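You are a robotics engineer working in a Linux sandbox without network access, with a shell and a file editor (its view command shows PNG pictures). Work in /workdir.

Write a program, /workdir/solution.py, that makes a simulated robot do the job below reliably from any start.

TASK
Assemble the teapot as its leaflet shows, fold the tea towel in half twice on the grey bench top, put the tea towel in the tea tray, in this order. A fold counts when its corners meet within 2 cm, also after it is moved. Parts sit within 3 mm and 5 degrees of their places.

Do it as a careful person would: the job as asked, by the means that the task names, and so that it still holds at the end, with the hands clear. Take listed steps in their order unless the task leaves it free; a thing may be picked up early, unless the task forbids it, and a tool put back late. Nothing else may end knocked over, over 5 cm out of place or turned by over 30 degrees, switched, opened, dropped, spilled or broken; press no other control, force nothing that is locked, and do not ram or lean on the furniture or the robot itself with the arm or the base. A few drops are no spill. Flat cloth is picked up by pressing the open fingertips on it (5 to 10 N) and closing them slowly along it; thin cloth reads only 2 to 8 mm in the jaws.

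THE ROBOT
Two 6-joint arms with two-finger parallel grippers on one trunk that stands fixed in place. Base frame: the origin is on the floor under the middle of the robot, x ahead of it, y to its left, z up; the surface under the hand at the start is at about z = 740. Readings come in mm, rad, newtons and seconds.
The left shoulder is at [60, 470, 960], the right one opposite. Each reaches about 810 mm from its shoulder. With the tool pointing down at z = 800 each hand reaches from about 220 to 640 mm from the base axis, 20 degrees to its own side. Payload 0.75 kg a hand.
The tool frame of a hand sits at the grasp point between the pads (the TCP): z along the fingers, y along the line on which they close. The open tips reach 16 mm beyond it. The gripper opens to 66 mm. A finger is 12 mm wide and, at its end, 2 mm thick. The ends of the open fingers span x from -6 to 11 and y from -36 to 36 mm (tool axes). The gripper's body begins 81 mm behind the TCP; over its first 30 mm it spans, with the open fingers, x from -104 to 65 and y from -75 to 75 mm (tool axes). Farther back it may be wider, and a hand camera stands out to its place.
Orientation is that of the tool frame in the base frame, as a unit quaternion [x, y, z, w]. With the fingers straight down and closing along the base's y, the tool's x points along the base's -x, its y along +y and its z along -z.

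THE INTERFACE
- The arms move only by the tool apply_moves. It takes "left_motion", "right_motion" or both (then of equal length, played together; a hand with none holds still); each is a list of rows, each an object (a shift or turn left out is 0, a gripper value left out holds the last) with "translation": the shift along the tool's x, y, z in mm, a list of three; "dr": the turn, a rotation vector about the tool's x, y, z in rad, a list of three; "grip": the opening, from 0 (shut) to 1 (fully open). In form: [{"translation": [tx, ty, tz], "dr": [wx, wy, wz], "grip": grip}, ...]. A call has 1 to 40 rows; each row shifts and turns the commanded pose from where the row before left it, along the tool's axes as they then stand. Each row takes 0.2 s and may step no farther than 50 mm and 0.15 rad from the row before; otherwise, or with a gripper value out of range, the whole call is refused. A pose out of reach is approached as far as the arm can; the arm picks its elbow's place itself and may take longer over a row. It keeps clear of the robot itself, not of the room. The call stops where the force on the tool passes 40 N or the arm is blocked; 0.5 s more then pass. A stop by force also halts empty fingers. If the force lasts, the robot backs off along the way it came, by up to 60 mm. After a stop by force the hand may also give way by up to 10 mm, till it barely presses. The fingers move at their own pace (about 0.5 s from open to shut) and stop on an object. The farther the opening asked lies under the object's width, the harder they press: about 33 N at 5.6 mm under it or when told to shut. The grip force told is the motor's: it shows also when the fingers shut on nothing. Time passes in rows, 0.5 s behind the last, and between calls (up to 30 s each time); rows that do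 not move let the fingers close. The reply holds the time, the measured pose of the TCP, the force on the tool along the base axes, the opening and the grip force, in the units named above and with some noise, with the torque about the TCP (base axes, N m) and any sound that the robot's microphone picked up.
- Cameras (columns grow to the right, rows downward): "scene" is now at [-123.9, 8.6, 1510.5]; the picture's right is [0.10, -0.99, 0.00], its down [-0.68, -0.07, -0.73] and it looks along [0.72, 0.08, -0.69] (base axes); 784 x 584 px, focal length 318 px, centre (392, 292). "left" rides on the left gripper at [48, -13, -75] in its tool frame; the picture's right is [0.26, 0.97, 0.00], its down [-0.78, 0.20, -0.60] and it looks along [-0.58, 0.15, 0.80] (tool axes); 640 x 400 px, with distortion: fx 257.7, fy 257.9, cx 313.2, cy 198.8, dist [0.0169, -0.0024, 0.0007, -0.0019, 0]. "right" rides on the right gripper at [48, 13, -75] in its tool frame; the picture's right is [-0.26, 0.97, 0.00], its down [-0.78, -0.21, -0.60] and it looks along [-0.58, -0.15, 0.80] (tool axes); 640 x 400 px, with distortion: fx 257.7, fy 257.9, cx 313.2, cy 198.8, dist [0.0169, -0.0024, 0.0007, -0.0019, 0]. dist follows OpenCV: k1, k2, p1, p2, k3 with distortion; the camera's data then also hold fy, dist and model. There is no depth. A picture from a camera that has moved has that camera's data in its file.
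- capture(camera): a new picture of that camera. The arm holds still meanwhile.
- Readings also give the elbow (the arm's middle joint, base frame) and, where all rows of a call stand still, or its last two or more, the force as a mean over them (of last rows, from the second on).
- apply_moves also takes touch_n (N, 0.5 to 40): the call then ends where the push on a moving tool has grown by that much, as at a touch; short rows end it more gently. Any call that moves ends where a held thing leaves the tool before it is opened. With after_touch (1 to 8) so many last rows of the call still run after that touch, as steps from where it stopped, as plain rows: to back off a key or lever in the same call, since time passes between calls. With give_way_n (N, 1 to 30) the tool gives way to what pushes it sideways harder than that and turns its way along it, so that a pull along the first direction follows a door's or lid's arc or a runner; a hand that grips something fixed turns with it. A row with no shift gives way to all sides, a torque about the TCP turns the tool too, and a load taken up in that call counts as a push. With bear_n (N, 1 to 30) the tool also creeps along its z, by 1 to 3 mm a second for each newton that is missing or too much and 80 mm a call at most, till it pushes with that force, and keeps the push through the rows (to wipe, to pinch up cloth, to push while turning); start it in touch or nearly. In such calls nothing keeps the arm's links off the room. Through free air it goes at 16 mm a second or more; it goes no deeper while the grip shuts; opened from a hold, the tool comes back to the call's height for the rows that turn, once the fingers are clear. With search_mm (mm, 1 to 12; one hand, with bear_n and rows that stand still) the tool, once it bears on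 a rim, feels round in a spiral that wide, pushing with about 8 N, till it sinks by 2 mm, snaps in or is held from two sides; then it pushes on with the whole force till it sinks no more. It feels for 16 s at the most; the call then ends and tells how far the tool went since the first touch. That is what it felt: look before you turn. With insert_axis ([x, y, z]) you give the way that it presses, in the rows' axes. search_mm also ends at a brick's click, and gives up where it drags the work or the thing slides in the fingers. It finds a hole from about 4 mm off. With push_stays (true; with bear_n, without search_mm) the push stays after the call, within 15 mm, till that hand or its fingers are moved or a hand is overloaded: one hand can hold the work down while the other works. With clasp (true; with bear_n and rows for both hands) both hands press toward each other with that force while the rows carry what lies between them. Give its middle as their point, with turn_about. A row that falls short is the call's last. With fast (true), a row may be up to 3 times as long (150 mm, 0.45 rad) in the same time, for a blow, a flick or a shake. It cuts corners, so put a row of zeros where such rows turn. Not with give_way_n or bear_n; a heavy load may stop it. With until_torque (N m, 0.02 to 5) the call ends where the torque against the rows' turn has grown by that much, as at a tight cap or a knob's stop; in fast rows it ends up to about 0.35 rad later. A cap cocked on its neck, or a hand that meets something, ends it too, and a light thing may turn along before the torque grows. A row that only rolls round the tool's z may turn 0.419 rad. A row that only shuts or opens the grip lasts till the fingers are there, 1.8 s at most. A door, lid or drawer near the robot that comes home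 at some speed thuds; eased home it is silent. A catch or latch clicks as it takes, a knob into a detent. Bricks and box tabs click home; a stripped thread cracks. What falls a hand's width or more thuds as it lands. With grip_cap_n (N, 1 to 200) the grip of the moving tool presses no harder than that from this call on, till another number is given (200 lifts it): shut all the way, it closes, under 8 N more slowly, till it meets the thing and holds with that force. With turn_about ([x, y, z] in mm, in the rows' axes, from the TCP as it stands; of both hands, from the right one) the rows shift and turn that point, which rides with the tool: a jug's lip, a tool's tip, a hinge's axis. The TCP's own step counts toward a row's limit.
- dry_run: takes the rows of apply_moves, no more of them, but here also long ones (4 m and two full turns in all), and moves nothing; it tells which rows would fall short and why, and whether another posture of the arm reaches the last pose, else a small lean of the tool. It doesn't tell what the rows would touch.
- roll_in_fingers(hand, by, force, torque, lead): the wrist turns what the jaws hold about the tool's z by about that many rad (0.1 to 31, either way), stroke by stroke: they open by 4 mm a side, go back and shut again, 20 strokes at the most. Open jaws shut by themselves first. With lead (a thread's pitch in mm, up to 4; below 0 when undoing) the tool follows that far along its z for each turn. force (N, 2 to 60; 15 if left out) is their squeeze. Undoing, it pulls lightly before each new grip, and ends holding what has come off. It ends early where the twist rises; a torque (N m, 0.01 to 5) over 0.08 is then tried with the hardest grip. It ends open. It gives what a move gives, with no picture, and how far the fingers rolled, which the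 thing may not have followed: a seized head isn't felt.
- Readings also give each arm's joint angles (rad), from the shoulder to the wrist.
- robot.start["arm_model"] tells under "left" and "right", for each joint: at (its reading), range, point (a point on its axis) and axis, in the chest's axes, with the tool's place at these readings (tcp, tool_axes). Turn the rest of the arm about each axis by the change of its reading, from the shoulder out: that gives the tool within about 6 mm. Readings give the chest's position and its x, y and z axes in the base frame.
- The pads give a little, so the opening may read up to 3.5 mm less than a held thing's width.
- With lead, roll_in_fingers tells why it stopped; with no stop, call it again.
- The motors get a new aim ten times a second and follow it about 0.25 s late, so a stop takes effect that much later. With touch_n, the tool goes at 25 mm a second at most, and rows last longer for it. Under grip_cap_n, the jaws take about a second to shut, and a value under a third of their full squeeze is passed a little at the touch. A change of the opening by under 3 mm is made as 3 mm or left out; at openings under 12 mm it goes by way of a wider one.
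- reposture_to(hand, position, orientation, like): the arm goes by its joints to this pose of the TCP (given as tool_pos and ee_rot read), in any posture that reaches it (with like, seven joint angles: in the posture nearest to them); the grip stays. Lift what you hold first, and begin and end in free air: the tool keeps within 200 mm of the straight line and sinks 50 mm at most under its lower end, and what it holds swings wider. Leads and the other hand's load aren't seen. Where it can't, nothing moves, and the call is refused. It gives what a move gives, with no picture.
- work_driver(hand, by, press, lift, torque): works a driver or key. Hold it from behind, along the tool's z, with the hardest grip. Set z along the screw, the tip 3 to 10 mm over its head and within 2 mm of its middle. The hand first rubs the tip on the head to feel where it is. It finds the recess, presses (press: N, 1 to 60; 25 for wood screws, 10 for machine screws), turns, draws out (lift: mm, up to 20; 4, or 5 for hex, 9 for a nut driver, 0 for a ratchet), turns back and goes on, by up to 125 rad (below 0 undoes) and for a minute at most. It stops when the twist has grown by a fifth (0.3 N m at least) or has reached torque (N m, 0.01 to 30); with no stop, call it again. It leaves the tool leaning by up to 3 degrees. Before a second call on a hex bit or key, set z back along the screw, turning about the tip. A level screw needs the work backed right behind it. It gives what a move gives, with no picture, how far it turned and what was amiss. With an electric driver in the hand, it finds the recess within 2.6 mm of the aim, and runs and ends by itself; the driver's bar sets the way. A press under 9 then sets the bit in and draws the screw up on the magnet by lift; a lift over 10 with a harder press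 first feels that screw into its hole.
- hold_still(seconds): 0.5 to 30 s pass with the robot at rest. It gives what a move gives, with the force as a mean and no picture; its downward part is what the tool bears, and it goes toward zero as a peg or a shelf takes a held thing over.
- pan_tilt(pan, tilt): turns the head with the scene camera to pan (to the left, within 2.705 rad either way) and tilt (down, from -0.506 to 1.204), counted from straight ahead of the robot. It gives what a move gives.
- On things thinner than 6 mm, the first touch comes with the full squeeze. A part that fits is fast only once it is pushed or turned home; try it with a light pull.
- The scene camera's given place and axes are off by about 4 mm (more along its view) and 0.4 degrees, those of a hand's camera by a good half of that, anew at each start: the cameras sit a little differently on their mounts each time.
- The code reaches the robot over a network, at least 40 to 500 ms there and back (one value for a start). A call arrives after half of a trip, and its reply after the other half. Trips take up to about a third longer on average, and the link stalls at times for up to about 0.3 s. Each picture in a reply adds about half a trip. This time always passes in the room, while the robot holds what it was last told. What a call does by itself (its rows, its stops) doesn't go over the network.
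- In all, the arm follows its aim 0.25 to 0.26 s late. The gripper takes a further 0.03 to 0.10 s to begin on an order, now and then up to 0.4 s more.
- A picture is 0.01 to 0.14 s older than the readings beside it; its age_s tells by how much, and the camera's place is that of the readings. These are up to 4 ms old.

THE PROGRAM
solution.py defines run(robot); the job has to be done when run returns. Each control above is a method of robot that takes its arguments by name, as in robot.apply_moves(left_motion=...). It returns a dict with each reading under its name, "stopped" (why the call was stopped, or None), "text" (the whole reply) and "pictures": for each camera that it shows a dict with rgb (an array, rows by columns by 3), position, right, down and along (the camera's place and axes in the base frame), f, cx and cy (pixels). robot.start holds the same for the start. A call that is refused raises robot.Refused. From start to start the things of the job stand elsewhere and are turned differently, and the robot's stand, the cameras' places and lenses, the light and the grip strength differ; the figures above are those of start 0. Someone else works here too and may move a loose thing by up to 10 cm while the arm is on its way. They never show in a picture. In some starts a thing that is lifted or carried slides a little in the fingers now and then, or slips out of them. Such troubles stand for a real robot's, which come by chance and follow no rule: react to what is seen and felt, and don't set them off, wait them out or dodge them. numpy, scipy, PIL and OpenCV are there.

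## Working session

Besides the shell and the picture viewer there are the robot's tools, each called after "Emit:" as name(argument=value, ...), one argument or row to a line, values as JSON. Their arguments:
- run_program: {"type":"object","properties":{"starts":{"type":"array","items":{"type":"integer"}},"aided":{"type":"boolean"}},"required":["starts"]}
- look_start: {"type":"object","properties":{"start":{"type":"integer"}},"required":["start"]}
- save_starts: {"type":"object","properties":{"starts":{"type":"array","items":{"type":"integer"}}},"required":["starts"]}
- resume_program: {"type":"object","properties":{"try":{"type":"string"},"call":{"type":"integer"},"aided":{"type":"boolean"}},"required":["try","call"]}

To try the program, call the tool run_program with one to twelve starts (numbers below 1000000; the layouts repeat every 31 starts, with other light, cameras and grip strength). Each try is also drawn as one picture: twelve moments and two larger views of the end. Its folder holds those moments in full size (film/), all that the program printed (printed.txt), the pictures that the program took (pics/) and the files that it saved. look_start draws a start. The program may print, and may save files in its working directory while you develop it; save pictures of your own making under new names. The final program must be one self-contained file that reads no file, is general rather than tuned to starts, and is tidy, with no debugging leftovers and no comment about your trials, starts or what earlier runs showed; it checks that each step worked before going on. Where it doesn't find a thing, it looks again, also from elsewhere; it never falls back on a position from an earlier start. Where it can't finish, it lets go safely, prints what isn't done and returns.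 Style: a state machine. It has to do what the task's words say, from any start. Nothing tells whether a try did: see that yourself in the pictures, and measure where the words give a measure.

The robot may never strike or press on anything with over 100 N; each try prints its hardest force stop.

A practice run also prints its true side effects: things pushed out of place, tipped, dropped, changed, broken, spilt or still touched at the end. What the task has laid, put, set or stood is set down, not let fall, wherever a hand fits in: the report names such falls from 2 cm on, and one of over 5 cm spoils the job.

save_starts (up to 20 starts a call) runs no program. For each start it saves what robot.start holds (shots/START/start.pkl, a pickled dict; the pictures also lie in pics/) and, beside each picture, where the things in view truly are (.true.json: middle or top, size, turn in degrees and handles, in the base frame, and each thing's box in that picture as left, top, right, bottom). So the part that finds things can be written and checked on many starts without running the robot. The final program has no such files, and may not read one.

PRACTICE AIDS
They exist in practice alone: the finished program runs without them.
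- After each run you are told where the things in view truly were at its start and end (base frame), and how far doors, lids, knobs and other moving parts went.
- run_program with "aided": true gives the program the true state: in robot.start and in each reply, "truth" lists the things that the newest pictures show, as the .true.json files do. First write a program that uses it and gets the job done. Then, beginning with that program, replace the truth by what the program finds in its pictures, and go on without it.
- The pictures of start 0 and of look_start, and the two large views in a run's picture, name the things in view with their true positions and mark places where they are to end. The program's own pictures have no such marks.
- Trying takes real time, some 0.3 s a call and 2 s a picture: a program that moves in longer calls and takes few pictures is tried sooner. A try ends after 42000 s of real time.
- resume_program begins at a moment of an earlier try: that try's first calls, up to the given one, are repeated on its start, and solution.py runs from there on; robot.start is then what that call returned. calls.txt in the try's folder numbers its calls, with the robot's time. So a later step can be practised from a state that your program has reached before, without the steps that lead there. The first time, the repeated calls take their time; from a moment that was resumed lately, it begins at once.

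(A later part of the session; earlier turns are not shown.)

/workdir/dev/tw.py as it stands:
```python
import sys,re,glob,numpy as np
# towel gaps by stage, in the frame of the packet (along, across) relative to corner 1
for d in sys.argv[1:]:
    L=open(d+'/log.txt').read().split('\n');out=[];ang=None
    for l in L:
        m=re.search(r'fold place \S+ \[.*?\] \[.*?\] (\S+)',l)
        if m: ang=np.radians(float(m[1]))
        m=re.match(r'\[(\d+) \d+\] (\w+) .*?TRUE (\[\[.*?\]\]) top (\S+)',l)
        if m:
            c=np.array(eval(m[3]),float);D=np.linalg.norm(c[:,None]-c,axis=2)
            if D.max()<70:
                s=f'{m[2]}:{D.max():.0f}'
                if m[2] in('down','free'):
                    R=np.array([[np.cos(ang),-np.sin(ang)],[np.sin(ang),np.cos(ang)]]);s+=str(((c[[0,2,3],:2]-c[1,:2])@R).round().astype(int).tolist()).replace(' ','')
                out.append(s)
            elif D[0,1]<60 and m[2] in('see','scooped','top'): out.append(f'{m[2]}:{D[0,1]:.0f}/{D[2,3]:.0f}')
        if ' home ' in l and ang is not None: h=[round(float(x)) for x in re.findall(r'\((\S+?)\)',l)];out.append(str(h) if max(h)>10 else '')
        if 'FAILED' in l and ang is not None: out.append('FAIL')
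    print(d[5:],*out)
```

Emit:
run_program(
  starts=[279,280,283,284,285,286,287,288,289,291,292,293],
  aided=true,
)

```text
start 279: the program ran to its end; ended at 1029 s after 451 calls; force stops 0; side effects: none; picture: runs/077_start279/film.png
truly, at the start (base frame, mm): teapot warmer base middle [519.0, 439.0, 746.0], turned -9.0 degrees; candle dish middle [668.0, -109.0, 746.0], turned -111.0 degrees; tealight middle [694.0, -316.0, 748.0], turned 129.0 degrees; warmer ring middle [609.0, 590.0, 762.0], turned -161.0 degrees; enamel teapot middle [327.0, 484.0, 786.0], turned -103.0 degrees; tea strainer middle [490.0, 689.0, 773.0], turned -99.0 degrees; teapot lid middle [632.0, 94.0, 756.0], turned 110.0 degrees; tea towel middle [435.0, 151.0, 741.0], its own corners [[286.0, -54.0, 742.0], [568.0, -56.0, 741.0], [577.0, 347.0, 741.0], [295.0, 349.0, 744.0]], 100% lying open; grey bench top top [600.0, 150.0, 740.0], turned -90.0 degrees; tray top [435.0, -213.0, 746.0], turned -91.0 degrees
truly, at the end (base frame, mm): teapot warmer base middle [519.0, 439.0, 746.0], turned -9.0 degrees; warmer ring middle [518.0, 439.0, 768.0], turned -177.0 degrees; enamel teapot middle [519.0, 438.0, 831.0], turned 180.0 degrees; tea strainer middle [518.0, 438.0, 855.0], turned -130.0 degrees; teapot lid middle [517.0, 439.0, 897.0], turned 140.0 degrees; tea towel middle [437.0, -211.0, 750.0], its own corners [[339.0, -144.0, 748.0], [345.0, -143.0, 747.0], [346.0, -142.0, 753.0], [346.0, -139.0, 752.0]], 28% lying open; grey bench top top [600.0, 150.0, 740.0], turned -90.0 degrees; tray top [435.0, -213.0, 746.0], turned -91.0 degrees
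All done.

start 280: the program ran to its end; ended at 954 s after 487 calls; force stops 0; side effects: none; picture: runs/077_start280/film.png
truly, at the start (base frame, mm): teapot warmer base middle [440.0, 484.0, 746.0], turned 91.0 degrees; candle dish middle [704.0, -196.0, 746.0], turned 91.0 degrees; tealight middle [575.0, -112.0, 748.0], turned -114.0 degrees; warmer ring middle [598.0, 688.0, 762.0], turned -119.0 degrees; enamel teapot middle [276.0, 475.0, 786.0], turned -88.0 degrees; tea strainer middle [570.0, 430.0, 773.0], turned 113.0 degrees; tea towel middle [385.0, 151.0, 741.0], its own corners [[236.0, -54.0, 742.0], [518.0, -56.0, 741.0], [527.0, 347.0, 741.0], [245.0, 349.0, 744.0]], 100% lying open; grey bench top top [550.0, 150.0, 740.0], turned -90.0 degrees; tray top [362.0, -237.0, 746.0], turned -95.0 degrees; tea tray middle [362.0, -237.0, 749.0], turned -95.0 degrees; teapot leaflet middle [736.0, 253.0, 873.0], turned -89.0 degrees
truly, at the end (base frame, mm): teapot warmer base middle [440.0, 484.0, 746.0], turned 91.0 degrees; warmer ring middle [441.0, 484.0, 768.0], turned -155.0 degrees; enamel teapot middle [441.0, 485.0, 831.0], turned -178.0 degrees; tea strainer middle [441.0, 485.0, 855.0], turned -3.0 degrees; teapot lid middle [442.0, 485.0, 897.0], turned -76.0 degrees; tea towel middle [361.0, -236.0, 750.0], its own corners [[266.0, -157.0, 748.0], [272.0, -157.0, 747.0], [279.0, -160.0, 752.0], [277.0, -159.0, 750.0]], 27% lying open; grey bench top top [550.0, 150.0, 740.0], turned -90.0 degrees; tray top [362.0, -237.0, 746.0], turned -95.0 degrees
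go_to_part: the teapot is not where it was
All done.

start 283: the program ran to its end; ended at 915 s after 472 calls; force stops 0; side effects: none; picture: runs/077_start283/film.png
truly, at the start (base frame, mm): teapot warmer base middle [432.0, 190.0, 746.0], turned -89.0 degrees; candle dish middle [567.0, -164.0, 746.0], turned 29.0 degrees; tealight middle [715.0, -225.0, 748.0], turned 146.0 degrees; warmer ring middle [574.0, 328.0, 762.0], turned -117.0 degrees; enamel teapot middle [272.0, 297.0, 786.0], turned -99.0 degrees; tea strainer middle [425.0, 456.0, 773.0], turned 54.0 degrees; teapot lid middle [606.0, -516.0, 756.0], turned 13.0 degrees; tea towel middle [353.0, -102.0, 741.0], its own corners [[182.0, -288.0, 741.0], [462.0, -322.0, 741.0], [516.0, 77.0, 741.0], [237.0, 110.0, 744.0]], 100% lying open; grey bench top top [550.0, -100.0, 740.0], turned -90.0 degrees; tray top [334.0, -459.0, 746.0], turned -93.0 degrees; tea tray middle [334.0, -459.0, 749.0], turned -93.0 degrees
truly, at the end (base frame, mm): teapot warmer base middle [432.0, 190.0, 746.0], turned -89.0 degrees; warmer ring middle [430.0, 190.0, 768.0], turned -138.0 degrees; enamel teapot middle [430.0, 189.0, 831.0], turned 179.0 degrees; tea strainer middle [431.0, 189.0, 855.0], turned 18.0 degrees; teapot lid middle [430.0, 189.0, 897.0], turned 108.0 degrees; tea towel middle [343.0, -456.0, 750.0], its own corners [[252.0, -381.0, 748.0], [257.0, -380.0, 747.0], [256.0, -380.0, 751.0], [257.0, -377.0, 749.0]], 28% lying open; grey bench top top [550.0, -100.0, 740.0], turned -90.0 degrees; tray top [334.0, -459.0, 746.0], turned -93.0 degrees; tea tray middle [334.0, -459.0, 749.0], turned -93.0 degrees; notched panel middle [460.0, 925.0, 865.0],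 turned -90.0 degrees; bulb holder middle [260.0, 940.0, 752.0], turned -90.0 degrees; notched panel middle [460.0, 975.0, 865.0], turned -90.0 degrees
All done.

start 284: the program ran to its end; ended at 1028 s after 508 calls; force stops 0; side effects: none; picture: runs/077_start284/film.png
truly, at the start (base frame, mm): teapot warmer base middle [507.0, 274.0, 746.0], turned -96.0 degrees; candle dish middle [695.0, -496.0, 746.0], turned 96.0 degrees; tealight middle [613.0, -166.0, 748.0], turned 168.0 degrees; warmer ring middle [595.0, 458.0, 762.0], turned -136.0 degrees; enamel teapot middle [345.0, 362.0, 786.0], turned -90.0 degrees; tea strainer middle [468.0, 505.0, 773.0], turned -9.0 degrees; teapot lid middle [573.0, -337.0, 756.0], turned -87.0 degrees; tea towel middle [407.0, -5.0, 741.0], its own corners [[271.0, -213.0, 753.0], [550.0, -204.0, 741.0], [538.0, 197.0, 741.0], [257.0, 185.0, 743.0]], 100% lying open; grey bench top top [600.0, 0.0, 740.0], turned -90.0 degrees; tray top [373.0, -316.0, 746.0], turned -91.0 degrees
truly, at the end (base frame, mm): teapot warmer base middle [508.0, 274.0, 746.0], turned -96.0 degrees; warmer ring middle [508.0, 273.0, 768.0], turned -157.0 degrees; enamel teapot middle [508.0, 274.0, 831.0], turned 180.0 degrees; tea strainer middle [507.0, 274.0, 855.0], turned -38.0 degrees; teapot lid middle [506.0, 274.0, 897.0], turned -8.0 degrees; tea towel middle [375.0, -312.0, 750.0], its own corners [[280.0, -244.0, 749.0], [282.0, -246.0, 747.0], [284.0, -243.0, 752.0], [283.0, -242.0, 749.0]], 27% lying open; grey bench top top [600.0, 0.0, 740.0], turned -90.0 degrees; tray top [373.0, -316.0, 746.0], turned -91.0 degrees
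All done.

start 285: the program ran to its end; ended at 1000 s after 517 calls; force stops 0; side effects: none; picture: runs/077_start285/film.png
truly, at the start (base frame, mm): teapot warmer base middle [426.0, 329.0, 746.0], turned -95.0 degrees; candle dish middle [567.0, 147.0, 746.0], turned -4.0 degrees; tealight middle [711.0, -345.0, 748.0], turned -1.0 degrees; warmer ring middle [479.0, 557.0, 762.0], turned 120.0 degrees; enamel teapot middle [267.0, 407.0, 786.0], turned -97.0 degrees; tea strainer middle [553.0, 311.0, 773.0], turned 21.0 degrees; teapot lid middle [692.0, -156.0, 756.0], turned 58.0 degrees; tea towel middle [364.0, 69.0, 741.0], its own corners [[209.0, -131.0, 741.0], [490.0, -142.0, 741.0], [512.0, 260.0, 741.0], [231.0, 271.0, 744.0]], 100% lying open; grey bench top top [550.0, 50.0, 740.0], turned -90.0 degrees; tray top [354.0, -297.0, 746.0], turned -93.0 degrees; tea tray middle [354.0, -297.0, 749.0], turned -93.0 degrees; teapot leaflet middle [756.0, 219.0, 873.0], turned -95.0 degrees
truly, at the end (base frame, mm): teapot warmer base middle [426.0, 329.0, 746.0], turned -95.0 degrees; warmer ring middle [425.0, 330.0, 768.0], turned 81.0 degrees; enamel teapot middle [426.0, 330.0, 831.0], turned 180.0 degrees; tea strainer middle [427.0, 330.0, 855.0], turned 19.0 degrees; teapot lid middle [427.0, 331.0, 897.0], turned 147.0 degrees; tea towel middle [351.0, -293.0, 750.0], its own corners [[249.0, -225.0, 749.0], [257.0, -224.0, 747.0], [266.0, -223.0, 752.0], [263.0, -217.0, 751.0]], 27% lying open; grey bench top top [550.0, 50.0, 740.0], turned -90.0 degrees; tray top [354.0, -297.0, 746.0], turned -93.0 degrees
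seat_part: stopped in row 9 (left hand): the held thing left the tool; the commanded pose is now the measured one
All done.

start 286: the program ran to its end; ended at 1054 s after 479 calls; force stops 0; side effects: none; picture: runs/077_start286/film.png
truly, at the start (base frame, mm): teapot warmer base middle [484.0, 335.0, 746.0], turned -95.0 degrees; candle dish middle [445.0, -450.0, 746.0], turned -110.0 degrees; tealight middle [609.0, -202.0, 748.0], turned -35.0 degrees; warmer ring middle [635.0, 481.0, 762.0], turned 51.0 degrees; enamel teapot middle [305.0, 406.0, 786.0], turned -93.0 degrees; tea strainer middle [662.0, 213.0, 773.0], turned -148.0 degrees; teapot lid middle [753.0, -336.0, 756.0], turned -45.0 degrees; tea towel middle [455.0, 48.0, 741.0], its own corners [[335.0, -174.0, 741.0], [614.0, -139.0, 741.0], [569.0, 261.0, 741.0], [291.0, 226.0, 744.0]], 100% lying open; grey bench top top [600.0, 50.0, 740.0], turned -90.0 degrees; tray top [382.0, -279.0, 746.0], turned -81.0 degrees
truly, at the end (base frame, mm): teapot warmer base middle [484.0, 334.0, 746.0], turned -95.0 degrees; warmer ring middle [483.0, 335.0, 768.0], turned 35.0 degrees; enamel teapot middle [484.0, 335.0, 831.0], turned 179.0 degrees; tea strainer middle [484.0, 335.0, 855.0], turned -142.0 degrees; teapot lid middle [485.0, 335.0, 897.0], turned 32.0 degrees; tea towel middle [391.0, -268.0, 750.0], its own corners [[292.0, -203.0, 748.0], [296.0, -206.0, 747.0], [297.0, -201.0, 751.0], [296.0, -201.0, 749.0]], 28% lying open; grey bench top top [600.0, 50.0, 740.0], turned -90.0 degrees; tray top [382.0, -279.0, 746.0], turned -81.0 degrees
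All done.

start 287: the program ran to its end; ended at 1049 s after 517 calls; force stops 0; side effects: none; picture: runs/077_start287/film.png
truly, at the start (base frame, mm): teapot warmer base middle [431.0, 325.0, 746.0], turned -92.0 degrees; candle dish middle [668.0, -172.0, 746.0], turned 175.0 degrees; tealight middle [679.0, -254.0, 748.0], turned 100.0 degrees; warmer ring middle [532.0, 453.0, 762.0], turned 90.0 degrees; enamel teapot middle [277.0, 340.0, 786.0], turned -82.0 degrees; tea strainer middle [586.0, 260.0, 773.0], turned 126.0 degrees; teapot lid middle [600.0, -397.0, 756.0], turned -158.0 degrees; tea towel middle [342.0, -10.0, 741.0], its own corners [[184.0, -207.0, 741.0], [465.0, -223.0, 741.0], [493.0, 179.0, 741.0], [212.0, 194.0, 744.0]], 100% lying open; grey bench top top [550.0, 0.0, 740.0], turned -90.0 degrees; tray top [371.0, -353.0, 746.0], turned -88.0 degrees; teapot leaflet middle [767.0, 262.0, 873.0], turned -88.0 degrees
truly, at the end (base frame, mm): teapot warmer base middle [431.0, 325.0, 746.0], turned -92.0 degrees; warmer ring middle [430.0, 325.0, 768.0], turned 71.0 degrees; enamel teapot middle [430.0, 325.0, 831.0], turned -180.0 degrees; tea strainer middle [430.0, 326.0, 855.0], turned 141.0 degrees; teapot lid middle [431.0, 326.0, 897.0], turned -66.0 degrees; tea towel middle [371.0, -348.0, 750.0], its own corners [[270.0, -290.0, 749.0], [275.0, -290.0, 747.0], [275.0, -286.0, 752.0], [272.0, -284.0, 750.0]], 28% lying open; grey bench top top [550.0, 0.0, 740.0], turned -90.0 degrees; tray top [371.0, -353.0, 746.0], turned -88.0 degrees
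go_to_part: the candle dish is not where it was
All done.

start 288: the program ran to its end; ended at 1226 s after 547 calls; force stops 0; side effects: none; picture: runs/077_start288/film.png
truly, at the start (base frame, mm): teapot warmer base middle [526.0, 275.0, 746.0], turned -172.0 degrees; candle dish middle [643.0, -465.0, 746.0], turned -85.0 degrees; tealight middle [607.0, -210.0, 748.0], turned 31.0 degrees; warmer ring middle [685.0, 412.0, 762.0], turned 33.0 degrees; enamel teapot middle [358.0, 295.0, 786.0], turned -101.0 degrees; tea strainer middle [504.0, 442.0, 773.0], turned -16.0 degrees; teapot lid middle [631.0, -320.0, 756.0], turned 115.0 degrees; tea towel middle [413.0, -59.0, 741.0], its own corners [[260.0, -260.0, 741.0], [541.0, -269.0, 741.0], [559.0, 133.0, 741.0], [278.0, 142.0, 744.0]], 100% lying open; grey bench top top [600.0, -50.0, 740.0], turned -90.0 degrees; tray top [384.0, -427.0, 746.0], turned -96.0 degrees; tea tray middle [384.0, -427.0, 749.0], turned -96.0 degrees
truly, at the end (base frame, mm): teapot warmer base middle [526.0, 275.0, 746.0], turned -172.0 degrees; warmer ring middle [526.0, 276.0, 768.0], turned -32.0 degrees; enamel teapot middle [527.0, 276.0, 831.0], turned -177.0 degrees; tea strainer middle [526.0, 275.0, 855.0], turned -35.0 degrees; teapot lid middle [527.0, 276.0, 897.0], turned -170.0 degrees; tea towel middle [395.0, -425.0, 750.0], its own corners [[316.0, -337.0, 749.0], [320.0, -338.0, 747.0], [322.0, -337.0, 751.0], [319.0, -334.0, 749.0]], 28% lying open; grey bench top top [600.0, -50.0, 740.0], turned -90.0 degrees; tray top [384.0, -427.0, 746.0], turned -96.0 degrees; tea tray middle [384.0, -427.0, 749.0], turned -96.0 degrees
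All done.

start 289: the program ran to its end; ended at 800 s after 341 calls; force stops 0; side effects: none; picture: runs/077_start289/film.png
truly, at the start (base frame, mm): teapot warmer base middle [452.0, 294.0, 746.0], turned -59.0 degrees; candle dish middle [612.0, -87.0, 746.0], turned -159.0 degrees; tealight middle [538.0, -407.0, 748.0], turned 102.0 degrees; warmer ring middle [435.0, 462.0, 762.0], turned 16.0 degrees; enamel teapot middle [288.0, 416.0, 786.0], turned -89.0 degrees; tea strainer middle [619.0, 282.0, 773.0], turned -158.0 degrees; teapot lid middle [548.0, -303.0, 756.0], turned 25.0 degrees; tea towel middle [367.0, 10.0, 741.0], its own corners [[225.0, -199.0, 741.0], [506.0, -192.0, 741.0], [503.0, 210.0, 741.0], [221.0, 203.0, 744.0]], 100% lying open; grey bench top top [550.0, 0.0, 740.0], turned -90.0 degrees; tray top [322.0, -326.0, 746.0], turned -90.0 degrees; tea tray middle [322.0, -326.0, 749.0], turned -90.0 degrees; teapot leaflet middle [786.0, 200.0, 873.0], turned -85.0 degrees
truly, at the end (base frame, mm): teapot warmer base middle [452.0, 294.0, 746.0], turned -59.0 degrees; warmer ring middle [453.0, 294.0, 768.0], turned -7.0 degrees; enamel teapot middle [452.0, 295.0, 831.0], turned -179.0 degrees; tea strainer middle [290.0, -6.0, 774.0], turned 155.0 degrees; teapot lid middle [548.0, -303.0, 756.0], turned 25.0 degrees; tea towel middle [369.0, 10.0, 741.0], its own corners [[229.0, -199.0, 742.0], [509.0, -191.0, 741.0], [503.0, 211.0, 741.0], [222.0, 200.0, 744.0]], 100% lying open; grey bench top top [550.0, 0.0, 740.0], turned -90.0 degrees; tray top [322.0, -326.0, 746.0], turned -90.0 degrees
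go_to_part: the warmer ring is not where it was
seat_part: stopped in row 11 (left hand): the held thing left the tool; the commanded pose is now the measured one
seat_part: stopped in row 7 (left hand): the held thing left the tool; the commanded pose is now the measured one
go_to_part: the strainer is not where it was
go_to_part: the strainer is not where it was
go_to_part: the strainer is not where it was
go_to_part: the strainer is not where it was
go_to_part: the strainer is not where it was
go_to_part: the strainer is not where it was
go_to_part: the strainer is not where it was
Not done: assemble the teapot; fold the tea towel; fold it again; put it in the tea tray

start 291: the program ran to its end; ended at 618 s after 285 calls; force stops 0; side effects: none; picture: runs/077_start291/film.png
truly, at the start (base frame, mm): teapot warmer base middle [492.0, 349.0, 746.0], turned -116.0 degrees; candle dish middle [615.0, 22.0, 746.0], turned -83.0 degrees; tealight middle [616.0, -94.0, 748.0], turned 94.0 degrees; warmer ring middle [566.0, 573.0, 762.0], turned -157.0 degrees; enamel teapot middle [322.0, 425.0, 786.0], turned -91.0 degrees; tea strainer middle [452.0, 526.0, 773.0], turned -83.0 degrees; teapot lid middle [664.0, -460.0, 756.0], turned 72.0 degrees; tea towel middle [435.0, 51.0, 741.0], its own corners [[286.0, -154.0, 742.0], [568.0, -156.0, 741.0], [577.0, 247.0, 741.0], [295.0, 249.0, 744.0]], 100% lying open; grey bench top top [600.0, 50.0, 740.0], turned -90.0 degrees; tray top [375.0, -272.0, 746.0], turned -87.0 degrees; tea tray middle [375.0, -272.0, 749.0], turned -87.0 degrees
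truly, at the end (base frame, mm): teapot warmer base middle [492.0, 349.0, 746.0], turned -116.0 degrees; candle dish middle [492.0, 349.0, 752.0], turned -120.0 degrees; tealight middle [491.0, 349.0, 758.0], turned 159.0 degrees; warmer ring middle [539.0, 306.0, 796.0], turned -151.0 degrees; enamel teapot middle [575.0, 255.0, 802.0], turned -148.0 degrees; tea strainer middle [618.0, 99.0, 767.0], turned -177.0 degrees; teapot lid middle [664.0, -460.0, 756.0], turned 72.0 degrees; tea towel middle [435.0, 52.0, 741.0], its own corners [[285.0, -149.0, 742.0], [566.0, -155.0, 741.0], [576.0, 248.0, 741.0], [295.0, 248.0, 744.0]], 100% lying open; grey bench top top [600.0, 50.0, 740.0], turned -90.0 degrees; tray top [375.0, -272.0, 746.0], turned -87.0 degrees
check_part: the strainer is not where it was
look_for_parts: the strainer is not to be seen
go_to_part: the strainer is not where it was
look_for_parts: the teapot is not to be seen
look_for_parts: the teapot is not to be seen
look_for_parts: the teapot is not to be seen
look_for_parts: the teapot is not to be seen
look_for_parts: the teapot is not to be seen
Not done: assemble the teapot; fold the tea towel; fold it again; put it in the tea tray

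start 292: the program ran to its end; ended at 1132 s after 487 calls; force stops 0; side effects: none; picture: runs/077_start292/film.png
truly, at the start (base frame, mm): teapot warmer base middle [535.0, 355.0, 746.0], turned -75.0 degrees; candle dish middle [581.0, -249.0, 746.0], turned -135.0 degrees; tealight middle [619.0, -162.0, 748.0], turned -42.0 degrees; warmer ring middle [643.0, 562.0, 762.0], turned -27.0 degrees; enamel teapot middle [351.0, 380.0, 786.0], turned -74.0 degrees; tea strainer middle [453.0, 603.0, 773.0], turned 159.0 degrees; teapot lid middle [585.0, -343.0, 756.0], turned 22.0 degrees; tea towel middle [399.0, 53.0, 741.0], its own corners [[265.0, -161.0, 741.0], [545.0, -144.0, 741.0], [527.0, 258.0, 741.0], [246.0, 241.0, 743.0]], 100% lying open; grey bench top top [600.0, 50.0, 740.0], turned -90.0 degrees; tray top [391.0, -301.0, 746.0], turned -93.0 degrees; tea tray middle [391.0, -301.0, 749.0], turned -93.0 degrees
truly, at the end (base frame, mm): teapot warmer base middle [535.0, 355.0, 746.0], turned -75.0 degrees; warmer ring middle [534.0, 355.0, 768.0], turned -69.0 degrees; enamel teapot middle [533.0, 355.0, 831.0], turned 179.0 degrees; tea strainer middle [533.0, 356.0, 855.0], turned 125.0 degrees; teapot lid middle [534.0, 355.0, 897.0], turned 112.0 degrees; tea towel middle [391.0, -307.0, 750.0], its own corners [[298.0, -236.0, 748.0], [303.0, -235.0, 747.0], [299.0, -239.0, 751.0], [293.0, -237.0, 749.0]], 27% lying open; grey bench top top [600.0, 50.0, 740.0], turned -90.0 degrees; tray top [391.0, -301.0, 746.0], turned -93.0 degrees
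All done.

start 293: the program ran to its end; ended at 969 s after 497 calls; force stops 0; side effects: none; picture: runs/077_start293/film.png
truly, at the start (base frame, mm): teapot warmer base middle [594.0, 262.0, 746.0], turned -177.0 degrees; candle dish middle [656.0, -136.0, 746.0], turned 19.0 degrees; tealight middle [759.0, -390.0, 748.0], turned 161.0 degrees; warmer ring middle [571.0, 498.0, 762.0], turned -63.0 degrees; enamel teapot middle [326.0, 302.0, 786.0], turned -80.0 degrees; tea strainer middle [425.0, 519.0, 773.0], turned -10.0 degrees; teapot lid middle [640.0, -254.0, 756.0], turned -170.0 degrees; tea towel middle [435.0, -49.0, 741.0], its own corners [[286.0, -254.0, 742.0], [568.0, -256.0, 741.0], [577.0, 147.0, 741.0], [295.0, 149.0, 744.0]], 100% lying open; grey bench top top [600.0, -50.0, 740.0], turned -90.0 degrees; tray top [421.0, -378.0, 746.0], turned -91.0 degrees; tea tray middle [421.0, -378.0, 749.0], turned -91.0 degrees
truly, at the end (base frame, mm): teapot warmer base middle [594.0, 262.0, 746.0], turned -177.0 degrees; warmer ring middle [593.0, 262.0, 768.0], turned -87.0 degrees; enamel teapot middle [594.0, 261.0, 831.0], turned 175.0 degrees; tea strainer middle [594.0, 262.0, 855.0], turned -39.0 degrees; teapot lid middle [594.0, 261.0, 897.0], turned -82.0 degrees; tea towel middle [431.0, -368.0, 750.0], its own corners [[342.0, -289.0, 749.0], [346.0, -290.0, 747.0], [350.0, -288.0, 751.0], [345.0, -286.0, 749.0]], 27% lying open; grey bench top top [600.0, -50.0, 740.0], turned -90.0 degrees; tray top [421.0, -378.0, 746.0], turned -91.0 degrees
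go_to_part: the lid is not where it was
All done.
```

```bash
cd /workdir; python dev/tw.py runs/077* | sed 's/ scooped.*free/ free/; s/ shut.*towing/ towing/'
```

```text
077_start279 see:7/11 see:6/12 free:11[[6,-2],[-3,-5],[-3,-7]] see:11 see:11 towing:8 towed:13 loose:13 see:13 [6, 7, 43, 28] see:9 [28, 31, 35, 29]
077_start280 see:7/10 see:7/11 free:13[[6,-2],[-7,-3],[-5,-3]] see:13 see:13 towing:12 towed:14 loose:14 see:14 [8, 17, 44, 25] see:14 [30, 32, 34, 31]
077_start283 see:8/11 see:7/12 free:8[[8,-2],[2,-6],[3,-5]] see:8 see:9 towing:6 towed:6 loose:6 see:6 [14, 27, 39, 23]
077_start284 see:6/9 see:6/9 see:6/10 free:9[[1,-4],[-3,-7],[0,-9]] see:9 see:9 towing:7 towed:7 loose:6 see:6 [5, 10, 42, 22] see:6 [29, 31, 35, 30]
077_start285 see:7/10 see:7/10 free:19[[7,-1],[-9,-11],[-8,-12]] see:19 see:17 towing:17 towed:17 loose:17 see:17 [2, 5, 44, 26] see:17 [30, 29, 34, 32]
077_start286 see:8/12 see:8/12 free:10[[5,-4],[-2,-9],[1,-8]] see:10 see:11 see:10 towing:9 towed:6 loose:6 see:6 [13, 13, 39, 27]
077_start287 see:7/12 see:7/11 see:7/11 free:10[[6,-2],[1,-9],[3,-9]] see:10 see:10 towing:8 towed:14 loose:14 see:14 [5, 4, 39, 25] see:7 [30, 27, 32, 30]
077_start288 see:5/10 see:6/11 free:11[[4,-2],[-1,-10],[1,-9]] see:11 see:10 towing:6 towed:6 loose:6 see:6 [11, 17, 37, 18]
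077_start289
077_start291
077_start292 see:6/11 see:7/11 free:12[[7,-1],[9,-6],[10,-6]] see:12 see:12 see:12 towing:12 towed:11 loose:10 see:10 [28, 40, 26, 24]
077_start293 see:6/11 see:7/11 free:10[[3,-3],[-2,-9],[2,-7]] see:10 see:9 towing:9 towed:7 loose:8 see:8 [14, 13, 38, 28]
```

```bash
cd /workdir && cat src/75_assembly.py src/60_grasp.py
```

```text
# ---------------------------------------------------------------- assembling the teapot

class Assembly:
    """Puts the teapot together on its base, part by part."""

    def __init__(self, worker):
        self.worker, self.bench = worker, worker.bench
        self.built = [BASE]
        self.part = DISH            # the part in hand, or about to be taken
        self.arm = None             # the arm that handles it
        self.axes = None            # the tool's axes for taking it and for putting it down
        self.seen = None            # the last sighting of it from close by
        self.hold = None            # its foot and axes in the tool frame
        self.goal = None            # where it is to stand, unless that is its seat

    @property
    def builder(self):
        return min(self.worker.arms, key=lambda arm: length(arm.shoulder - self.bench.feet[BASE]))

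    @property
    def seat(self):
        fit = FITS[self.part]
        # The play in the seat is used to keep the stack over the middle of the base.
        socket, base = self.bench.feet[fit.socket if fit.socket in self.built else BASE], self.bench.feet[BASE]
        off = at_height(socket - base, 0)
        return at_height(socket - off * min(0.8 / (length(off) + 1e-6), 1), base[2] + fit.seat)

    @property
    def landmark(self):
        """The part by which the stack is best recognised."""
        return [part for part in self.built if part.radius > 40][-1]

    def sighting(self, view, part, reach, screens=None):
        poses = self.bench.poses
        return Sighting(view, part, poses[part], {**poses, **(screens or {})}).search(reach)

    def shift_stack(self, foot):
        shift = at_height(foot - self.bench.feet[self.landmark], 0)
        self.bench.feet.update({part: self.bench.feet[part] + shift for part in self.built})

    def look_for(self, scene, part):
        """The part as the scene camera shows it: near its last place, or else anywhere on the bench."""
        seen = self.sighting(scene, part, 3).refine()
        if seen.merit < GOOD_MATCH:
            seen = scan(scene, part, self.bench.feet[part][2] if part in self.built else BENCH)
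        dbg("around", part.name, seen.merit, seen.foot, seen.tilt / DEG, bearing(seen.axes[:, 2]) / DEG, dbg_true(part))  #DBG
        if seen.merit < GOOD_MATCH:
            raise StepFailed(f"the {part.name} is not to be seen")
        return seen

    def find_stack(self, scene):
        self.shift_stack(self.look_for(scene, self.landmark).foot)
        self.bench.handle = handle_bearing(scene, self.bench.feet[TEAPOT])

    def find_standing(self, scene, part):
        seen = self.look_for(scene, part)
        if part is self.part and length(seen.foot - self.seat) < 20:
            self.bench.note(part, self.seat, UPRIGHT)
        else:
            seen = Sighting(scene, part, (self.bench.on_top(seen.foot), UPRIGHT)).search(3).refine()
            self.bench.note(part, seen.foot, seen.axes)

    def find_fallen(self, scene):
        """Find the strainer, the one part that is tall enough to tip over and roll away."""
        spot = self.bench.find_stray(scene, self.worker.first_scene, STRAINER)
        seen = likeliest(scene, STRAINER, [(pose, 1) for pose in fallen_poses(spot, 24)], 5, 40, self.bench.poses)
        dbg("fallen", seen.merit, seen.foot, seen.tilt / DEG, bearing(seen.axes[:, 2]) / DEG, dbg_true(STRAINER))  #DBG
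        self.bench.note(STRAINER, seen.foot, seen.axes)

    def look_around(self, scene):
        """Find the loose parts and the stack anew."""
        for part in PARTS[len(self.built):]:
            if part is not STRAINER:
                self.find_standing(scene, part)
        self.find_stack(scene)
        if STRAINER not in self.built:
            try:
                self.find_standing(scene, STRAINER)
            except StepFailed:
                self.find_fallen(scene)

    def check_complete(self, scene):
        self.find_stack(scene)
        if length(self.look_for(scene, LID).foot - self.bench.feet[LID]) > 12:
            raise StepFailed("the lid is not on the teapot")

    def holds(self, arm, start, end, onto):
        """The cost and the tool axes at both ends for taking the part from one place to another."""
        part, bench = self.part, self.bench
        around, beside = bench.obstacles(part, *(onto if start[2] > BENCH + 4 else [])), bench.obstacles(part, *onto)
        best = np.inf, None, None
        for lean in LEANS:
            if 2 * lean / DEG > best[0]:
                break
            across = bench.handle + np.array([90, -90]) * DEG if part is TEAPOT else None
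            cost, pick = best_hold(arm, part, start, lean, around, across)
            if pick is not None:
                # With handle and spout in line with the robot, the teapot leaves most room beside it.
                favourite = -arm.sign * 90 * DEG if part is TEAPOT else None
                more, place = best_hold(arm, part, end, lean, beside, favourite=favourite)
                if cost + more < best[0]:
                    best = cost + more, pick, place
        return best

    def hemmed_in(self, part):
        """Whether the teapot, once it stands on the warmer, would leave the hand little room at this part."""
        foot, base = self.bench.feet[part], self.bench.feet[BASE]
        teapot = [base + FITS[TEAPOT].seat * UP + surface(TEAPOT, handle) for handle in (0, np.pi)]
        obstacles = np.concatenate([self.bench.obstacles(part, TEAPOT), *teapot])
        return length(foot - base) < 220 and all(best_hold(self.builder, part, foot, lean, obstacles)[0] > 35
                                                 for lean in LEANS)

    def handy_spots(self):
        """Free spots for the part, those that suit the builder first."""
        spots = [spot for spot in self.bench.open_spots(80, self.part)
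                 if abs(spot[1]) < 250 and length(spot - self.bench.feet[BASE]) > 230]
        return sorted(spots, key=lambda spot: abs(length((spot - self.builder.shoulder)[:2]) - 520) + 0.1 * spot[0])

    def plan(self):
        """Choose the part, the arm and the hold: straight to the seat, or else to a spot that suits the builder."""
        due = PARTS[len(self.built)]
        self.part = next(filter(self.hemmed_in, (STRAINER, LID)), due) if due is TEAPOT else due
        if self.part in self.bench.fallen:
            return self.plan_righting()
        self.arm, self.goal, foot, cost = self.builder, None, self.bench.feet[self.part], np.inf
        if self.part is due:
            cost, *self.axes = self.holds(self.arm, foot, self.seat, self.built)
            if cost < 100 or length(foot - self.seat) < 20 and cost < np.inf:
                return
        giver = min(self.worker.arms, key=lambda arm: length(arm.shoulder - foot))
        for spot in self.handy_spots():
            first, *axes = self.holds(giver, foot, spot, [])
            if first < cost and self.holds(self.builder, spot, self.seat, self.built)[0] < min(cost, 120):
                self.arm, self.goal, self.axes = giver, spot, axes
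                return
        if cost == np.inf:
            raise StepFailed(f"no hand can take the {self.part.name} to its place")

    def plan_righting(self):
        """Choose a hold on the fallen strainer that leans toward its foot, so that a turn of the wrist stands it up.

        Where there is none, the strainer is first laid down on a better spot.
        """
        pose, obstacles, holds = self.bench.poses[STRAINER], self.bench.obstacles(STRAINER), []
        for arm, way, lean, roll in product(self.worker.arms, (1, -1), np.arange(-45, 61, 5) * DEG,
                                            np.arange(-40, 41, 20) * DEG):
            pick = rot(roll * pose[1][:, 2]) @ tool_axes(bearing(-way * pose[1][:, 2]), way * lean)
            cost = hold_cost(arm, STRAINER, collar_grasp(pose, pick), obstacles) + 100 * (lean < 0)
            if cost < np.inf:
                holds.append((cost + (abs(lean - FALLEN / 2) + abs(roll)) / DEG, arm, pick, way, lean))
        holds.sort(key=lambda hold: hold[0])
        for (_, arm, pick, way, lean), spot in product(holds, self.handy_spots()[:25]):
            turn = np.clip(lean + 45 * DEG, 60 * DEG, FALLEN) if lean >= 0 else 0
            for aside in (0, 30, -30, 60, -60, 90, -90) if turn or way > 0 else (135, -135, 105, -105, 75, -75):
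                place = tool_axes(bearing(spot - arm.shoulder) + aside * DEG, way * (lean - turn))
                landing = on_edge(spot, place @ pick.T @ pose[1])
                if hold_cost(arm, STRAINER, collar_grasp(landing, place), obstacles) < 20:
                    self.arm, self.goal, self.axes = arm, spot, [pick, place]
                    return
        raise StepFailed("no hand can stand the strainer up")

    def unseated_poses(self):
        """The ways in which the part may rest on the rim of its seat: level, or with one side sunk in."""
        depth = min(FITS[self.part].depth, 9)
        angle = depth / (2 * self.part.section[1, 0])
        return [(self.seat + depth * UP, UPRIGHT),
                *((self.seat + depth / 2 * UP, rot(angle * direction(k * 45 * DEG))) for k in range(8))]

    def find_part(self, reach):
        """The part as the hand's camera sees it, where it should be."""
        (foot, axes), view = self.bench.poses[self.part], self.worker.hand_view(self.arm)
        middle, guesses = foot + self.part.height / 2 * axes[:, 2], [((foot, UPRIGHT), 1)]
        if self.part in self.bench.fallen:
            guesses = [(pose, 1) for pose in fallen_poses(self.bench.on_top(middle), 60)]
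        elif length((foot - self.seat)[:2]) < 20:
            guesses = [((self.seat, UPRIGHT), 1)] + [(pose, 0.9) for pose in self.unseated_poses()]
        seen = likeliest(view, self.part, guesses, reach, 25, self.bench.poses)
        dbg("seen", self.part.name, seen.merit, seen.foot, seen.tilt / DEG, bearing(seen.axes[:, 2]) / DEG, dbg_true(self.part))  #DBG
        if seen.merit < (FAIR_MATCH if length(seen.middle - middle) < 8 else GOOD_MATCH):
            raise StepFailed(f"the {self.part.name} is not where it was")
        self.bench.note(self.part, seen.foot, seen.axes)
        self.seen = seen

    def holding(self):
        return self.hold is not None and self.arm.opening > max(FITS[self.part].width - 6, 1.0)

    def over_seat(self):
        """Whether the hand is where a part that left it would have dropped onto its seat."""
        point, axes = self.arm.pose
        return self.hold is not None and length((point + axes @ self.hold[0] - self.seat)[:2]) < 15

    def check_hold(self, swings=(-6, 6, -13, 13)):
        """See that the part is in the fingers, and how far it has slid or swung in them."""
        if not self.holding():
            raise StepFailed(f"the {self.part.name} is not in the fingers")
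        view = self.worker.hand_view(self.arm)
        seen, axes = as_held(view, self.part, self.hold, swings), view.tool[1]
        dbg("hold", self.part.name, self.arm.opening, seen.merit, seen.foot, seen.tilt / DEG, (seen.foot - view.tool[0]) @ axes - self.hold[0], dbg_true(self.part))  #DBG
        if seen.merit > FAIR_MATCH:
            self.hold = (seen.foot - view.tool[0]) @ axes, axes.T @ seen.axes
        return seen

    def approach(self):
        """Look at the part from close by; returns whether it lies the way that the hold was planned for."""
        worker, arm, part = self.worker, self.arm, self.part
        dbg("plan", part.name, arm.side, self.goal, [(round(bearing(-a[:, 0]) / DEG), round(np.arcsin(-a[2, 0]) / DEG)) for a in self.axes])  #DBG
        worker.park(*(other for other in worker.arms if other is not arm))
        worker.grip([arm], MAX_OPENING, grip_cap_n=FITS[part].squeeze)
        pose = self.bench.poses[part]
        worker.travel(arm, vantage(self.grasp(pose)))
        self.find_part(30)
        return part not in self.bench.fallen or length(self.seen.axes[:, 2] - pose[1][:, 2]) < 8 * DEG

    def grasp(self, pose):
        """The hand's pose on the part in this pose. The fingertips stay above the rim of the seat."""
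        fit, (foot, axes) = FITS[self.part], pose
        if self.part in self.bench.fallen:
            return collar_grasp(pose, self.axes[0])
        if length((foot - self.seat)[:2]) < 20:
            foot = at_height(foot, max(foot[2], self.seat[2] + fit.depth + 1.5 - fit.tips))
        return grasp_pose(self.arm, self.part, foot + fit.tips * (axes[:, 2] - UP), self.axes[0])

    def pick(self):
        worker, arm, seen, fit = self.worker, self.arm, self.seen, FITS[self.part]
        grasp = self.grasp((seen.foot, seen.axes))
        worker.grip([arm], fit.gap)
        clear = raised(grasp, self.part.height - fit.tips + 5)
        worker.move(arm, raised(clear, 18), raised(clear, 8), step=12)
        worker.settle(arm, clear, 1.5, 4)
        worker.settle(arm, grasp, 1.2, 4)
        worker.grip([arm], *np.linspace(fit.gap, fit.width, 4)[1:], 0, grip_cap_n=fit.squeeze)
        point, axes = arm.pose
        foot, axis = (seen.foot - point) @ axes, seen.axes[:, 2] @ axes
        squared = rot(np.cross(axis, unit(axis * [1, 0, 1])))   # The jaws centre the part and square it up.
        self.hold = np.array([foot[0], -arm.sign * fit.aside, foot[2]]), squared @ axes.T @ seen.axes
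        worker.shift(arm, (14 + fit.depth * (seen.foot[2] > BENCH + 4)) * UP, step=6)
        self.check_hold()

    def holding_at(self, foot):
        """The pose that has the held part upright on this point; the fallen strainer rocks upright by itself."""
        axes = self.axes[1]
        if self.part in self.bench.fallen:
            foot = on_edge(foot, axes @ self.hold[1])[0]
        else:
            axes = rot(np.cross(axes @ self.hold[1][:, 2], UP)) @ axes
        return foot - axes @ self.hold[0], axes

    def carry_to(self, pose):
        load = self.hold[0] + surface(self.part, self.bench.handle) @ self.hold[1].T
        self.worker.travel(self.arm, pose, self.part, load, step=20)

    def carry(self):
        """Take the part over its seat, and see on the way whether the stack still stands where it did."""
        arm, fit = self.arm, FITS[self.part]
        above = raised(self.holding_at(self.seat), fit.depth + 20)
        back, aside = unit(at_height(above[1][:, 0], 0)), above[1][:, 1]
        obstacles = self.bench.obstacles(self.part)
        shifts = [30 * back + 30 * UP, 150 * back, 110 * aside + 40 * UP, -110 * aside + 40 * UP, 200 * back + 80 * UP]
        for shift in shifts[self.part is TEAPOT:]:
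            pose = above[0] + shift, above[1]
            if arm.reaches(pose) and room(arm, pose, arm.opening, obstacles) > 15:
                self.carry_to(pose)
                held = self.check_hold()
                seen = self.sighting(held.view, self.landmark, 30, {self.part: (held.foot, held.axes)}).refine()
                dbg("stack?", seen.merit, seen.share, seen.foot - self.bench.feet[self.landmark])  #DBG
                if seen.merit > 0.35:
                    if length(seen.foot - self.bench.feet[self.landmark]) > 3 or fit.socket is BASE:
                        self.shift_stack(seen.foot)
                    self.carry_to(raised(self.holding_at(self.seat), fit.depth + 20))
                    return
        raise StepFailed(f"the {self.landmark.name} is not where it was")

    def release(self, foot):
        worker, arm, fit = self.worker, self.arm, FITS[self.part]
        with suppress(StepFailed):      # Fingers that open against the rim of the seat are already off the part.
            worker.grip([arm], fit.width + 4, min(fit.width + 14, MAX_OPENING))
        self.bench.note(self.part, foot, arm.pose[1] @ self.hold[1])
        self.hold = None
        if self.part is TEAPOT:
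            self.bench.handle += bearing(self.axes[1][:, 0]) - bearing(self.axes[0][:, 0])
        point, axes = arm.pose
        worker.shift(arm, 25 * UP, step=6)
        worker.grip([arm], MAX_OPENING)
        worker.move(arm, vantage((point + fit.aside * (0.5 * UP - arm.sign * axes[:, 1]), axes)))

    def set_down(self):
        """Stand the part on the spot from which it is to be taken anew."""
        self.carry_to(raised(self.holding_at(self.goal), 18))
        self.check_hold()
        with suppress(StepFailed):      # A stop this low means that the part already rests on something.
            self.worker.move(self.arm, self.holding_at(self.goal), step=4)
        self.release(self.goal)

    def put_back(self):
        """Stand the held part on the free spot that is nearest to where it came from."""
        bench, lean = self.bench, np.arcsin(-self.axes[1][2, 0])
        headings = [bearing(-self.axes[0][:, 0])] if self.part is TEAPOT else None
        spots = bench.open_spots(self.part.radius + 40, self.part)
        for spot in sorted(spots, key=lambda spot: length(spot - bench.feet[self.part])):
            axes = best_hold(self.arm, self.part, spot, lean, bench.obstacles(self.part), headings)[1]
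            if axes is not None:
                self.goal, self.axes[1] = spot, axes
                return self.set_down()
        raise StepFailed(f"there is no spot to put the {self.part.name} down")

    def insert(self, radius):
        """Lower the part as far as the fingers may follow; if it rests on the rim, circle until it finds the mouth.

        Returns whether it went in and was let go.
        """
        worker, arm, fit = self.worker, self.arm, FITS[self.part]
        self.check_hold(swings=())      # The rim below could be taken for the foot of a part that has swung.
        point, axes = home = self.holding_at(self.seat)
        lowest = max(self.seat[2] + fit.depth + 0.5 - tips_of(home)[2] + 6 * abs(axes[2, 0]), 0)
        inside = max(fit.depth - 7, lowest)
        worker.settle(arm, raised(home, fit.depth + 3), 1.0, 5)
        worker.move(arm, raised(home, inside), step=2)
        dbg("lowered", arm.pose[0] - home[0] - inside * UP, inside, arm.force)  #DBG
        if arm.pose[0][2] - point[2] > inside + 2:
            worker.follow({arm: [(point + radius * min(4 - 4 * t, 1) * direction(6 * np.pi * t) + inside * UP, axes)
                                 for t in np.linspace(0, 1, 22)]})
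            dbg("circled", arm.pose[0] - home[0] - inside * UP, arm.force)  #DBG
        height = arm.pose[0][2] - point[2]
        entered = height < inside + 2.5 and (inside < lowest + 10 or self.check_hold((-15, 15)).tilt < 9 * DEG)
        if entered and inside > lowest:
            worker.move(arm, raised(home, lowest), step=5)
        if entered or radius > 2 and height < 14:
            self.release(self.seat)
            return True
        worker.move(arm, raised(home, fit.depth + 20), step=4)
        return False

    def check_seat(self):
        """Whether the part was seen to sit level in its seat; if so, it counts as built."""
        part, seen = self.part, self.seen
        if length(seen.foot - self.seat) > 20:
            return False
        if self.landmark is BASE:
            base = self.sighting(seen.view, BASE, 8).refine()
            if base.merit > GOOD_MATCH:
                self.shift_stack(base.foot)
        dbg("SEATED", part.name, seen.merit, seen.foot - self.seat, seen.tilt / DEG, dbg_true(part), dbg_true(FITS[part].socket))  #DBG
        if seen.tilt > 2.5 * DEG or abs(seen.foot[2] - self.seat[2]) > 2 or length(seen.foot - self.seat) > 5:
            return False
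        self.bench.feet[part] = at_height(seen.foot, self.seat[2])
        self.built.append(part)
        return True
# ---------------------------------------------------------------- holding the parts

# tips: height of the fingertips' lower corners on the part; aside: their distance from its axis;
# width: what they close on; gap: their opening beforehand; squeeze: their force in N;
# seat: height of its foot in the finished teapot; depth: how far it sinks in there; socket: the part that takes it.
Fit = namedtuple("Fit", "tips aside width gap squeeze seat depth socket")
FITS = {DISH: Fit(2.0, 0, 48.0, 64, 25, 6.0, 5, BASE),
        TEALIGHT: Fit(4.0, 0, 38.0, 54, 20, 10.0, 9, DISH),
        RING: Fit(27.0, 47.3, 3.4, 26, 25, 6.0, 7, BASE),
        TEAPOT: Fit(81.0, 0, 57.8, 66, 200, 45.0, 6, RING),
        STRAINER: Fit(53.0, 0, 58.0, 66, 20, 82.0, 55, TEAPOT),
        LID: Fit(16.0, 0, 17.4, 40, 20, 141.0, 8, STRAINER)}
LEANS = np.array([*range(0, 51, 5), 53, 56, 59, 62]) * DEG


def grasp_pose(arm, part, foot, axes):
    fit = FITS[part]
    return tips_at(foot + (fit.tips + 6 * abs(axes[2, 0])) * UP + arm.sign * fit.aside * axes[:, 1], axes)


def collar_grasp(pose, axes):
    """The hand's pose with its jaws round the collar of the strainer, whichever way that lies."""
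    return tips_at(pose[0] + 61 * pose[1][:, 2] + 9 * axes[:, 2], axes)


def on_edge(spot, axes):
    """The pose of the tilted strainer with the edge of its foot on a spot."""
    return spot + STRAINER.section[1, 0] * length(axes[:2, 2]) * UP, axes


def vantage(pose):
    """The pose from which the hand's camera sees well what the hand would hold at the given pose."""
    point, axes = pose
    return point + at_height(-45 * axes[:, 2], 50) + 20 * unit(at_height(axes[:, 0], 0)), axes


def hold_cost(arm, part, pose, obstacles):
    """How awkward it is to hold a part in this pose; infinite if it will not do."""
    poses = pose, vantage(pose), raised(pose, FITS[part].depth + 20)
    body, fingers = (pose[0][2] - BENCH + (boxes * pose[1][2]).min(1).sum(1).min()
                     for boxes in (BODY_BOXES, hand_boxes(FITS[part].gap)))
    if body < 5 or fingers < -2 or not all(arm.reaches(each, margin=0.5) for each in poses):
        return np.inf
    gap = min(room(arm, each, FITS[part].gap, obstacles) for each in poses[:2])
    return 3 * max(20 - gap, 0) + 60 * (not all(map(arm.reaches, poses))) if gap > 4 else np.inf


def best_hold(arm, part, foot, lean, obstacles, headings=None, favourite=None):
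    """The cost of the handiest hold on an upright part at a place, and its tool axes."""
    straight = bearing(foot - arm.shoulder) if favourite is None else favourite
    best = np.inf, None
    for heading in straight + np.arange(-135, 136, 15) * DEG if headings is None else headings:
        pose = grasp_pose(arm, part, foot, tool_axes(heading, lean))
        cost = (abs(lean) + 0.2 * abs(wrap(heading - straight))) / DEG + hold_cost(arm, part, pose, obstacles)
        if cost < best[0]:
            best = cost, pose[1]
    return best
```

```bash
cd /workdir && cat dev/lg.sh; grep -n "STATE\|FAILED" runs/077_start291/log.txt | sed -n '28,50p' | cut -c1-100
```

```text
# lg.sh dir start-pattern end-pattern [exclude]
awk "/$2/{p=1} p&&/$3/{exit} p" runs/$1/log.txt | egrep -v "likeliest|\] (towel|tray|leaflet) |${4:-zzzz}" | sed 's/array//g; s/np.float64//g; s/{}//; s/ open [0-9.]* d01.*d13 [0-9]*//; s/  */ /g; s/741\. //; s/[(),]//g; s/^\[\([0-9]*\) [0-9]*\]/\1/; s/\([0-9][0-9][0-9]\)\.[0-9]*/\1/g' | cut -c1-${W:-190}
143:[265 562] STATE check_part
146:[266 562] FAILED the strainer is not where it was 
147:[266 562] STATE look_for_parts
155:[269 569] FAILED the strainer is not to be seen 
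156:[269 569] STATE look_for_parts
166:[271 573] STATE go_to_part
171:[274 584] FAILED the strainer is not where it was 
172:[274 584] STATE look_for_parts
178:[277 598] FAILED the teapot is not to be seen 
179:[277 598] STATE look_for_parts
185:[279 603] FAILED the teapot is not to be seen 
186:[279 603] STATE look_for_parts
192:[281 608] FAILED the teapot is not to be seen 
193:[281 608] STATE look_for_parts
199:[283 612] FAILED the teapot is not to be seen 
200:[283 612] STATE look_for_parts
206:[285 617] FAILED the teapot is not to be seen 
207:[285 617] STATE give_up
```

```bash
cd /workdir && sh dev/lg.sh 077_start291 "SEATED teapot" "zzz" | head -42; sed -n '252,268p' runs/077_start291/calls.txt | cut -c1-260; ls runs/077_start291/pics | grep png | tail -16 | tr '\n' ' '
```

```text
225 SEATED teapot 0.82 [-1.1 0.3 -0.2] 0.05 TRUE [490 349 831] z [785 877] tilt 0 yaw -179 TRUE [491 348 768] z [746 791] tilt 0 yaw 176
225 STATE next_part
225 STATE go_to_part
225 plan strainer left None [8 0 -15 0]
228 seen strainer 0.53 [452 525 740] 0.02 -44.86 TRUE [452 526 773] z [740 807] tilt 0 yaw -83.0
228 STATE pick_part
236 hold strainer 57.10 0.47 [453 525 753] 0.40 [-0.6 0.2 -0. ] TRUE [453 526 787] z [753 821] tilt 0 yaw -84.0
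236 STATE seat_part
238 hold strainer 57.10 0.61 [463 358 926] 0.10 [0.1 0.2 0. ] TRUE [463 358 960] z [926 994] tilt 0 yaw -106
238 stack? 0.76 0.95 [-1.2 0.1 -0. ]
240 hold strainer 57.10 0.61 [491 350 895] 0.38 [ 0.2 -0.1 0.1] TRUE [491 350 929] z [895 962] tilt 0 yaw -106
246 off {'left': [ 2.7 -0.  6.7]}
246 lowered [ 2.7 -0. 6.7] 48 [-2.4 1.1 9. ]
247 circled [-2.3 -0.7 0.6] [ 1.2 -1.6 0.6]
248 hold strainer 57.10 0.60 [503 345 872] 15.07 [-14.2 0.2 -1.9] TRUE [491 349 906] z [869 943] tilt 6 yaw -106
249 off {'left': [-2.2 2.3 -9. ]}
251 hold strainer 57.10 0.58 [463 359 926] 0.48 [-0.1 0.3 0.1] TRUE [460 360 961] z [923 1000] tilt 9 yaw -106
251 stack? 0.69 0.45 [ 1.7 -1.1 0. ]
253 hold strainer 57.10 0.56 [489 350 897] 0.25 [-0.2 -0.4 0.1] TRUE [486 352 932] z [894 971] tilt 9 yaw -106
258 lowered [ 2.5 -0.8 2.7] 48 [ 6.4 -0.9 11.1]
259 circled [-0.9 0.5 2.1] [ 6.5 -1.8 4.2]
260 hold strainer 57.10 0.52 [492 349 872 ] 0.46 [-1.2 -0.3 -0.3] TRUE [487 352 910] z [870 949] tilt 11 yaw -107
261 off {'left': [ 2.4 -0.5 11.3]}
265 STATE check_part
266 seen strainer 0.22 [493 351 822 ] 0.00 -54.76 TRUE [503 346 898] z [856 939] tilt 72 yaw -110
266 FAILED the strainer is not where it was 
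266 STATE look_for_parts
269 around lid 0.70 [ 665 -459 740 ] 0.00 0.63 TRUE [664 -460 756] z [740 772] tilt 0 yaw 72.0
269 around teapot 0.66 [490 349 785 ] 0.00 44.77 TRUE [492 349 831] z [785 877] tilt 0 yaw -179
269 around strainer 0.33 [ 606 -425 740 ] 0.00 -41.91 TRUE [503 346 898] z [856 939] tilt 72 yaw -110
269 stray 0.38 [580 295 740]
269 FAILED the strainer is not to be seen 
269 STATE look_for_parts
271 around lid 0.77 [ 666 -460 740 ] 0.00 -17.10 TRUE [664 -460 756] z [740 772] tilt 0 yaw 72.0
271 around teapot 0.69 [491 349 785] 0.00 34.38 TRUE [492 349 831] z [785 877] tilt 0 yaw -179
271 around strainer 0.32 [ 607 -423 740 ] 0.00 -78.16 TRUE [503 346 898] z [856 939] tilt 72 yaw -110
271 stray 0.41 [585 295 740]
271 fallen 0.10 [552 297 764] 85.30 -15.00 TRUE [503 346 898] z [856 939] tilt 72 yaw -110
271 STATE go_to_part
271 plan strainer left [350 49.8 ] [-15 5 80 5]
273 off {'left': [ 5.1 -23.3 31.4]}
274 seen strainer 0.11 [611 307 764] 85.30 -149 TRUE [618 99.0 767] z [724 811] tilt 85 yaw -176
252 536.1 s apply_moves
253 536.4 s capture
254 538.8 s apply_moves
255 540.3 s apply_moves
256 541.9 s apply_moves
257 543.4 s apply_moves
258 546.0 s apply_moves
259 551.8 s apply_moves
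260 552.0 s capture
261 555.8 s apply_moves
262 557.4 s apply_moves
263 559.7 s apply_moves
264 560.9 s apply_moves
265 562.5 s apply_moves
266 562.7 s capture
267 568.0 s apply_moves
268 569.3 s pan_tilt
275_left.png 277_left.png 279_left.png 288_left.png 291_left.png 293_left.png 301_left.png 307_left.png 310_scene.png 312_scene.png 315_left.png 318_scene.png 320_scene.png 322_scene.png 324_scene.png 326_scene.png 
```

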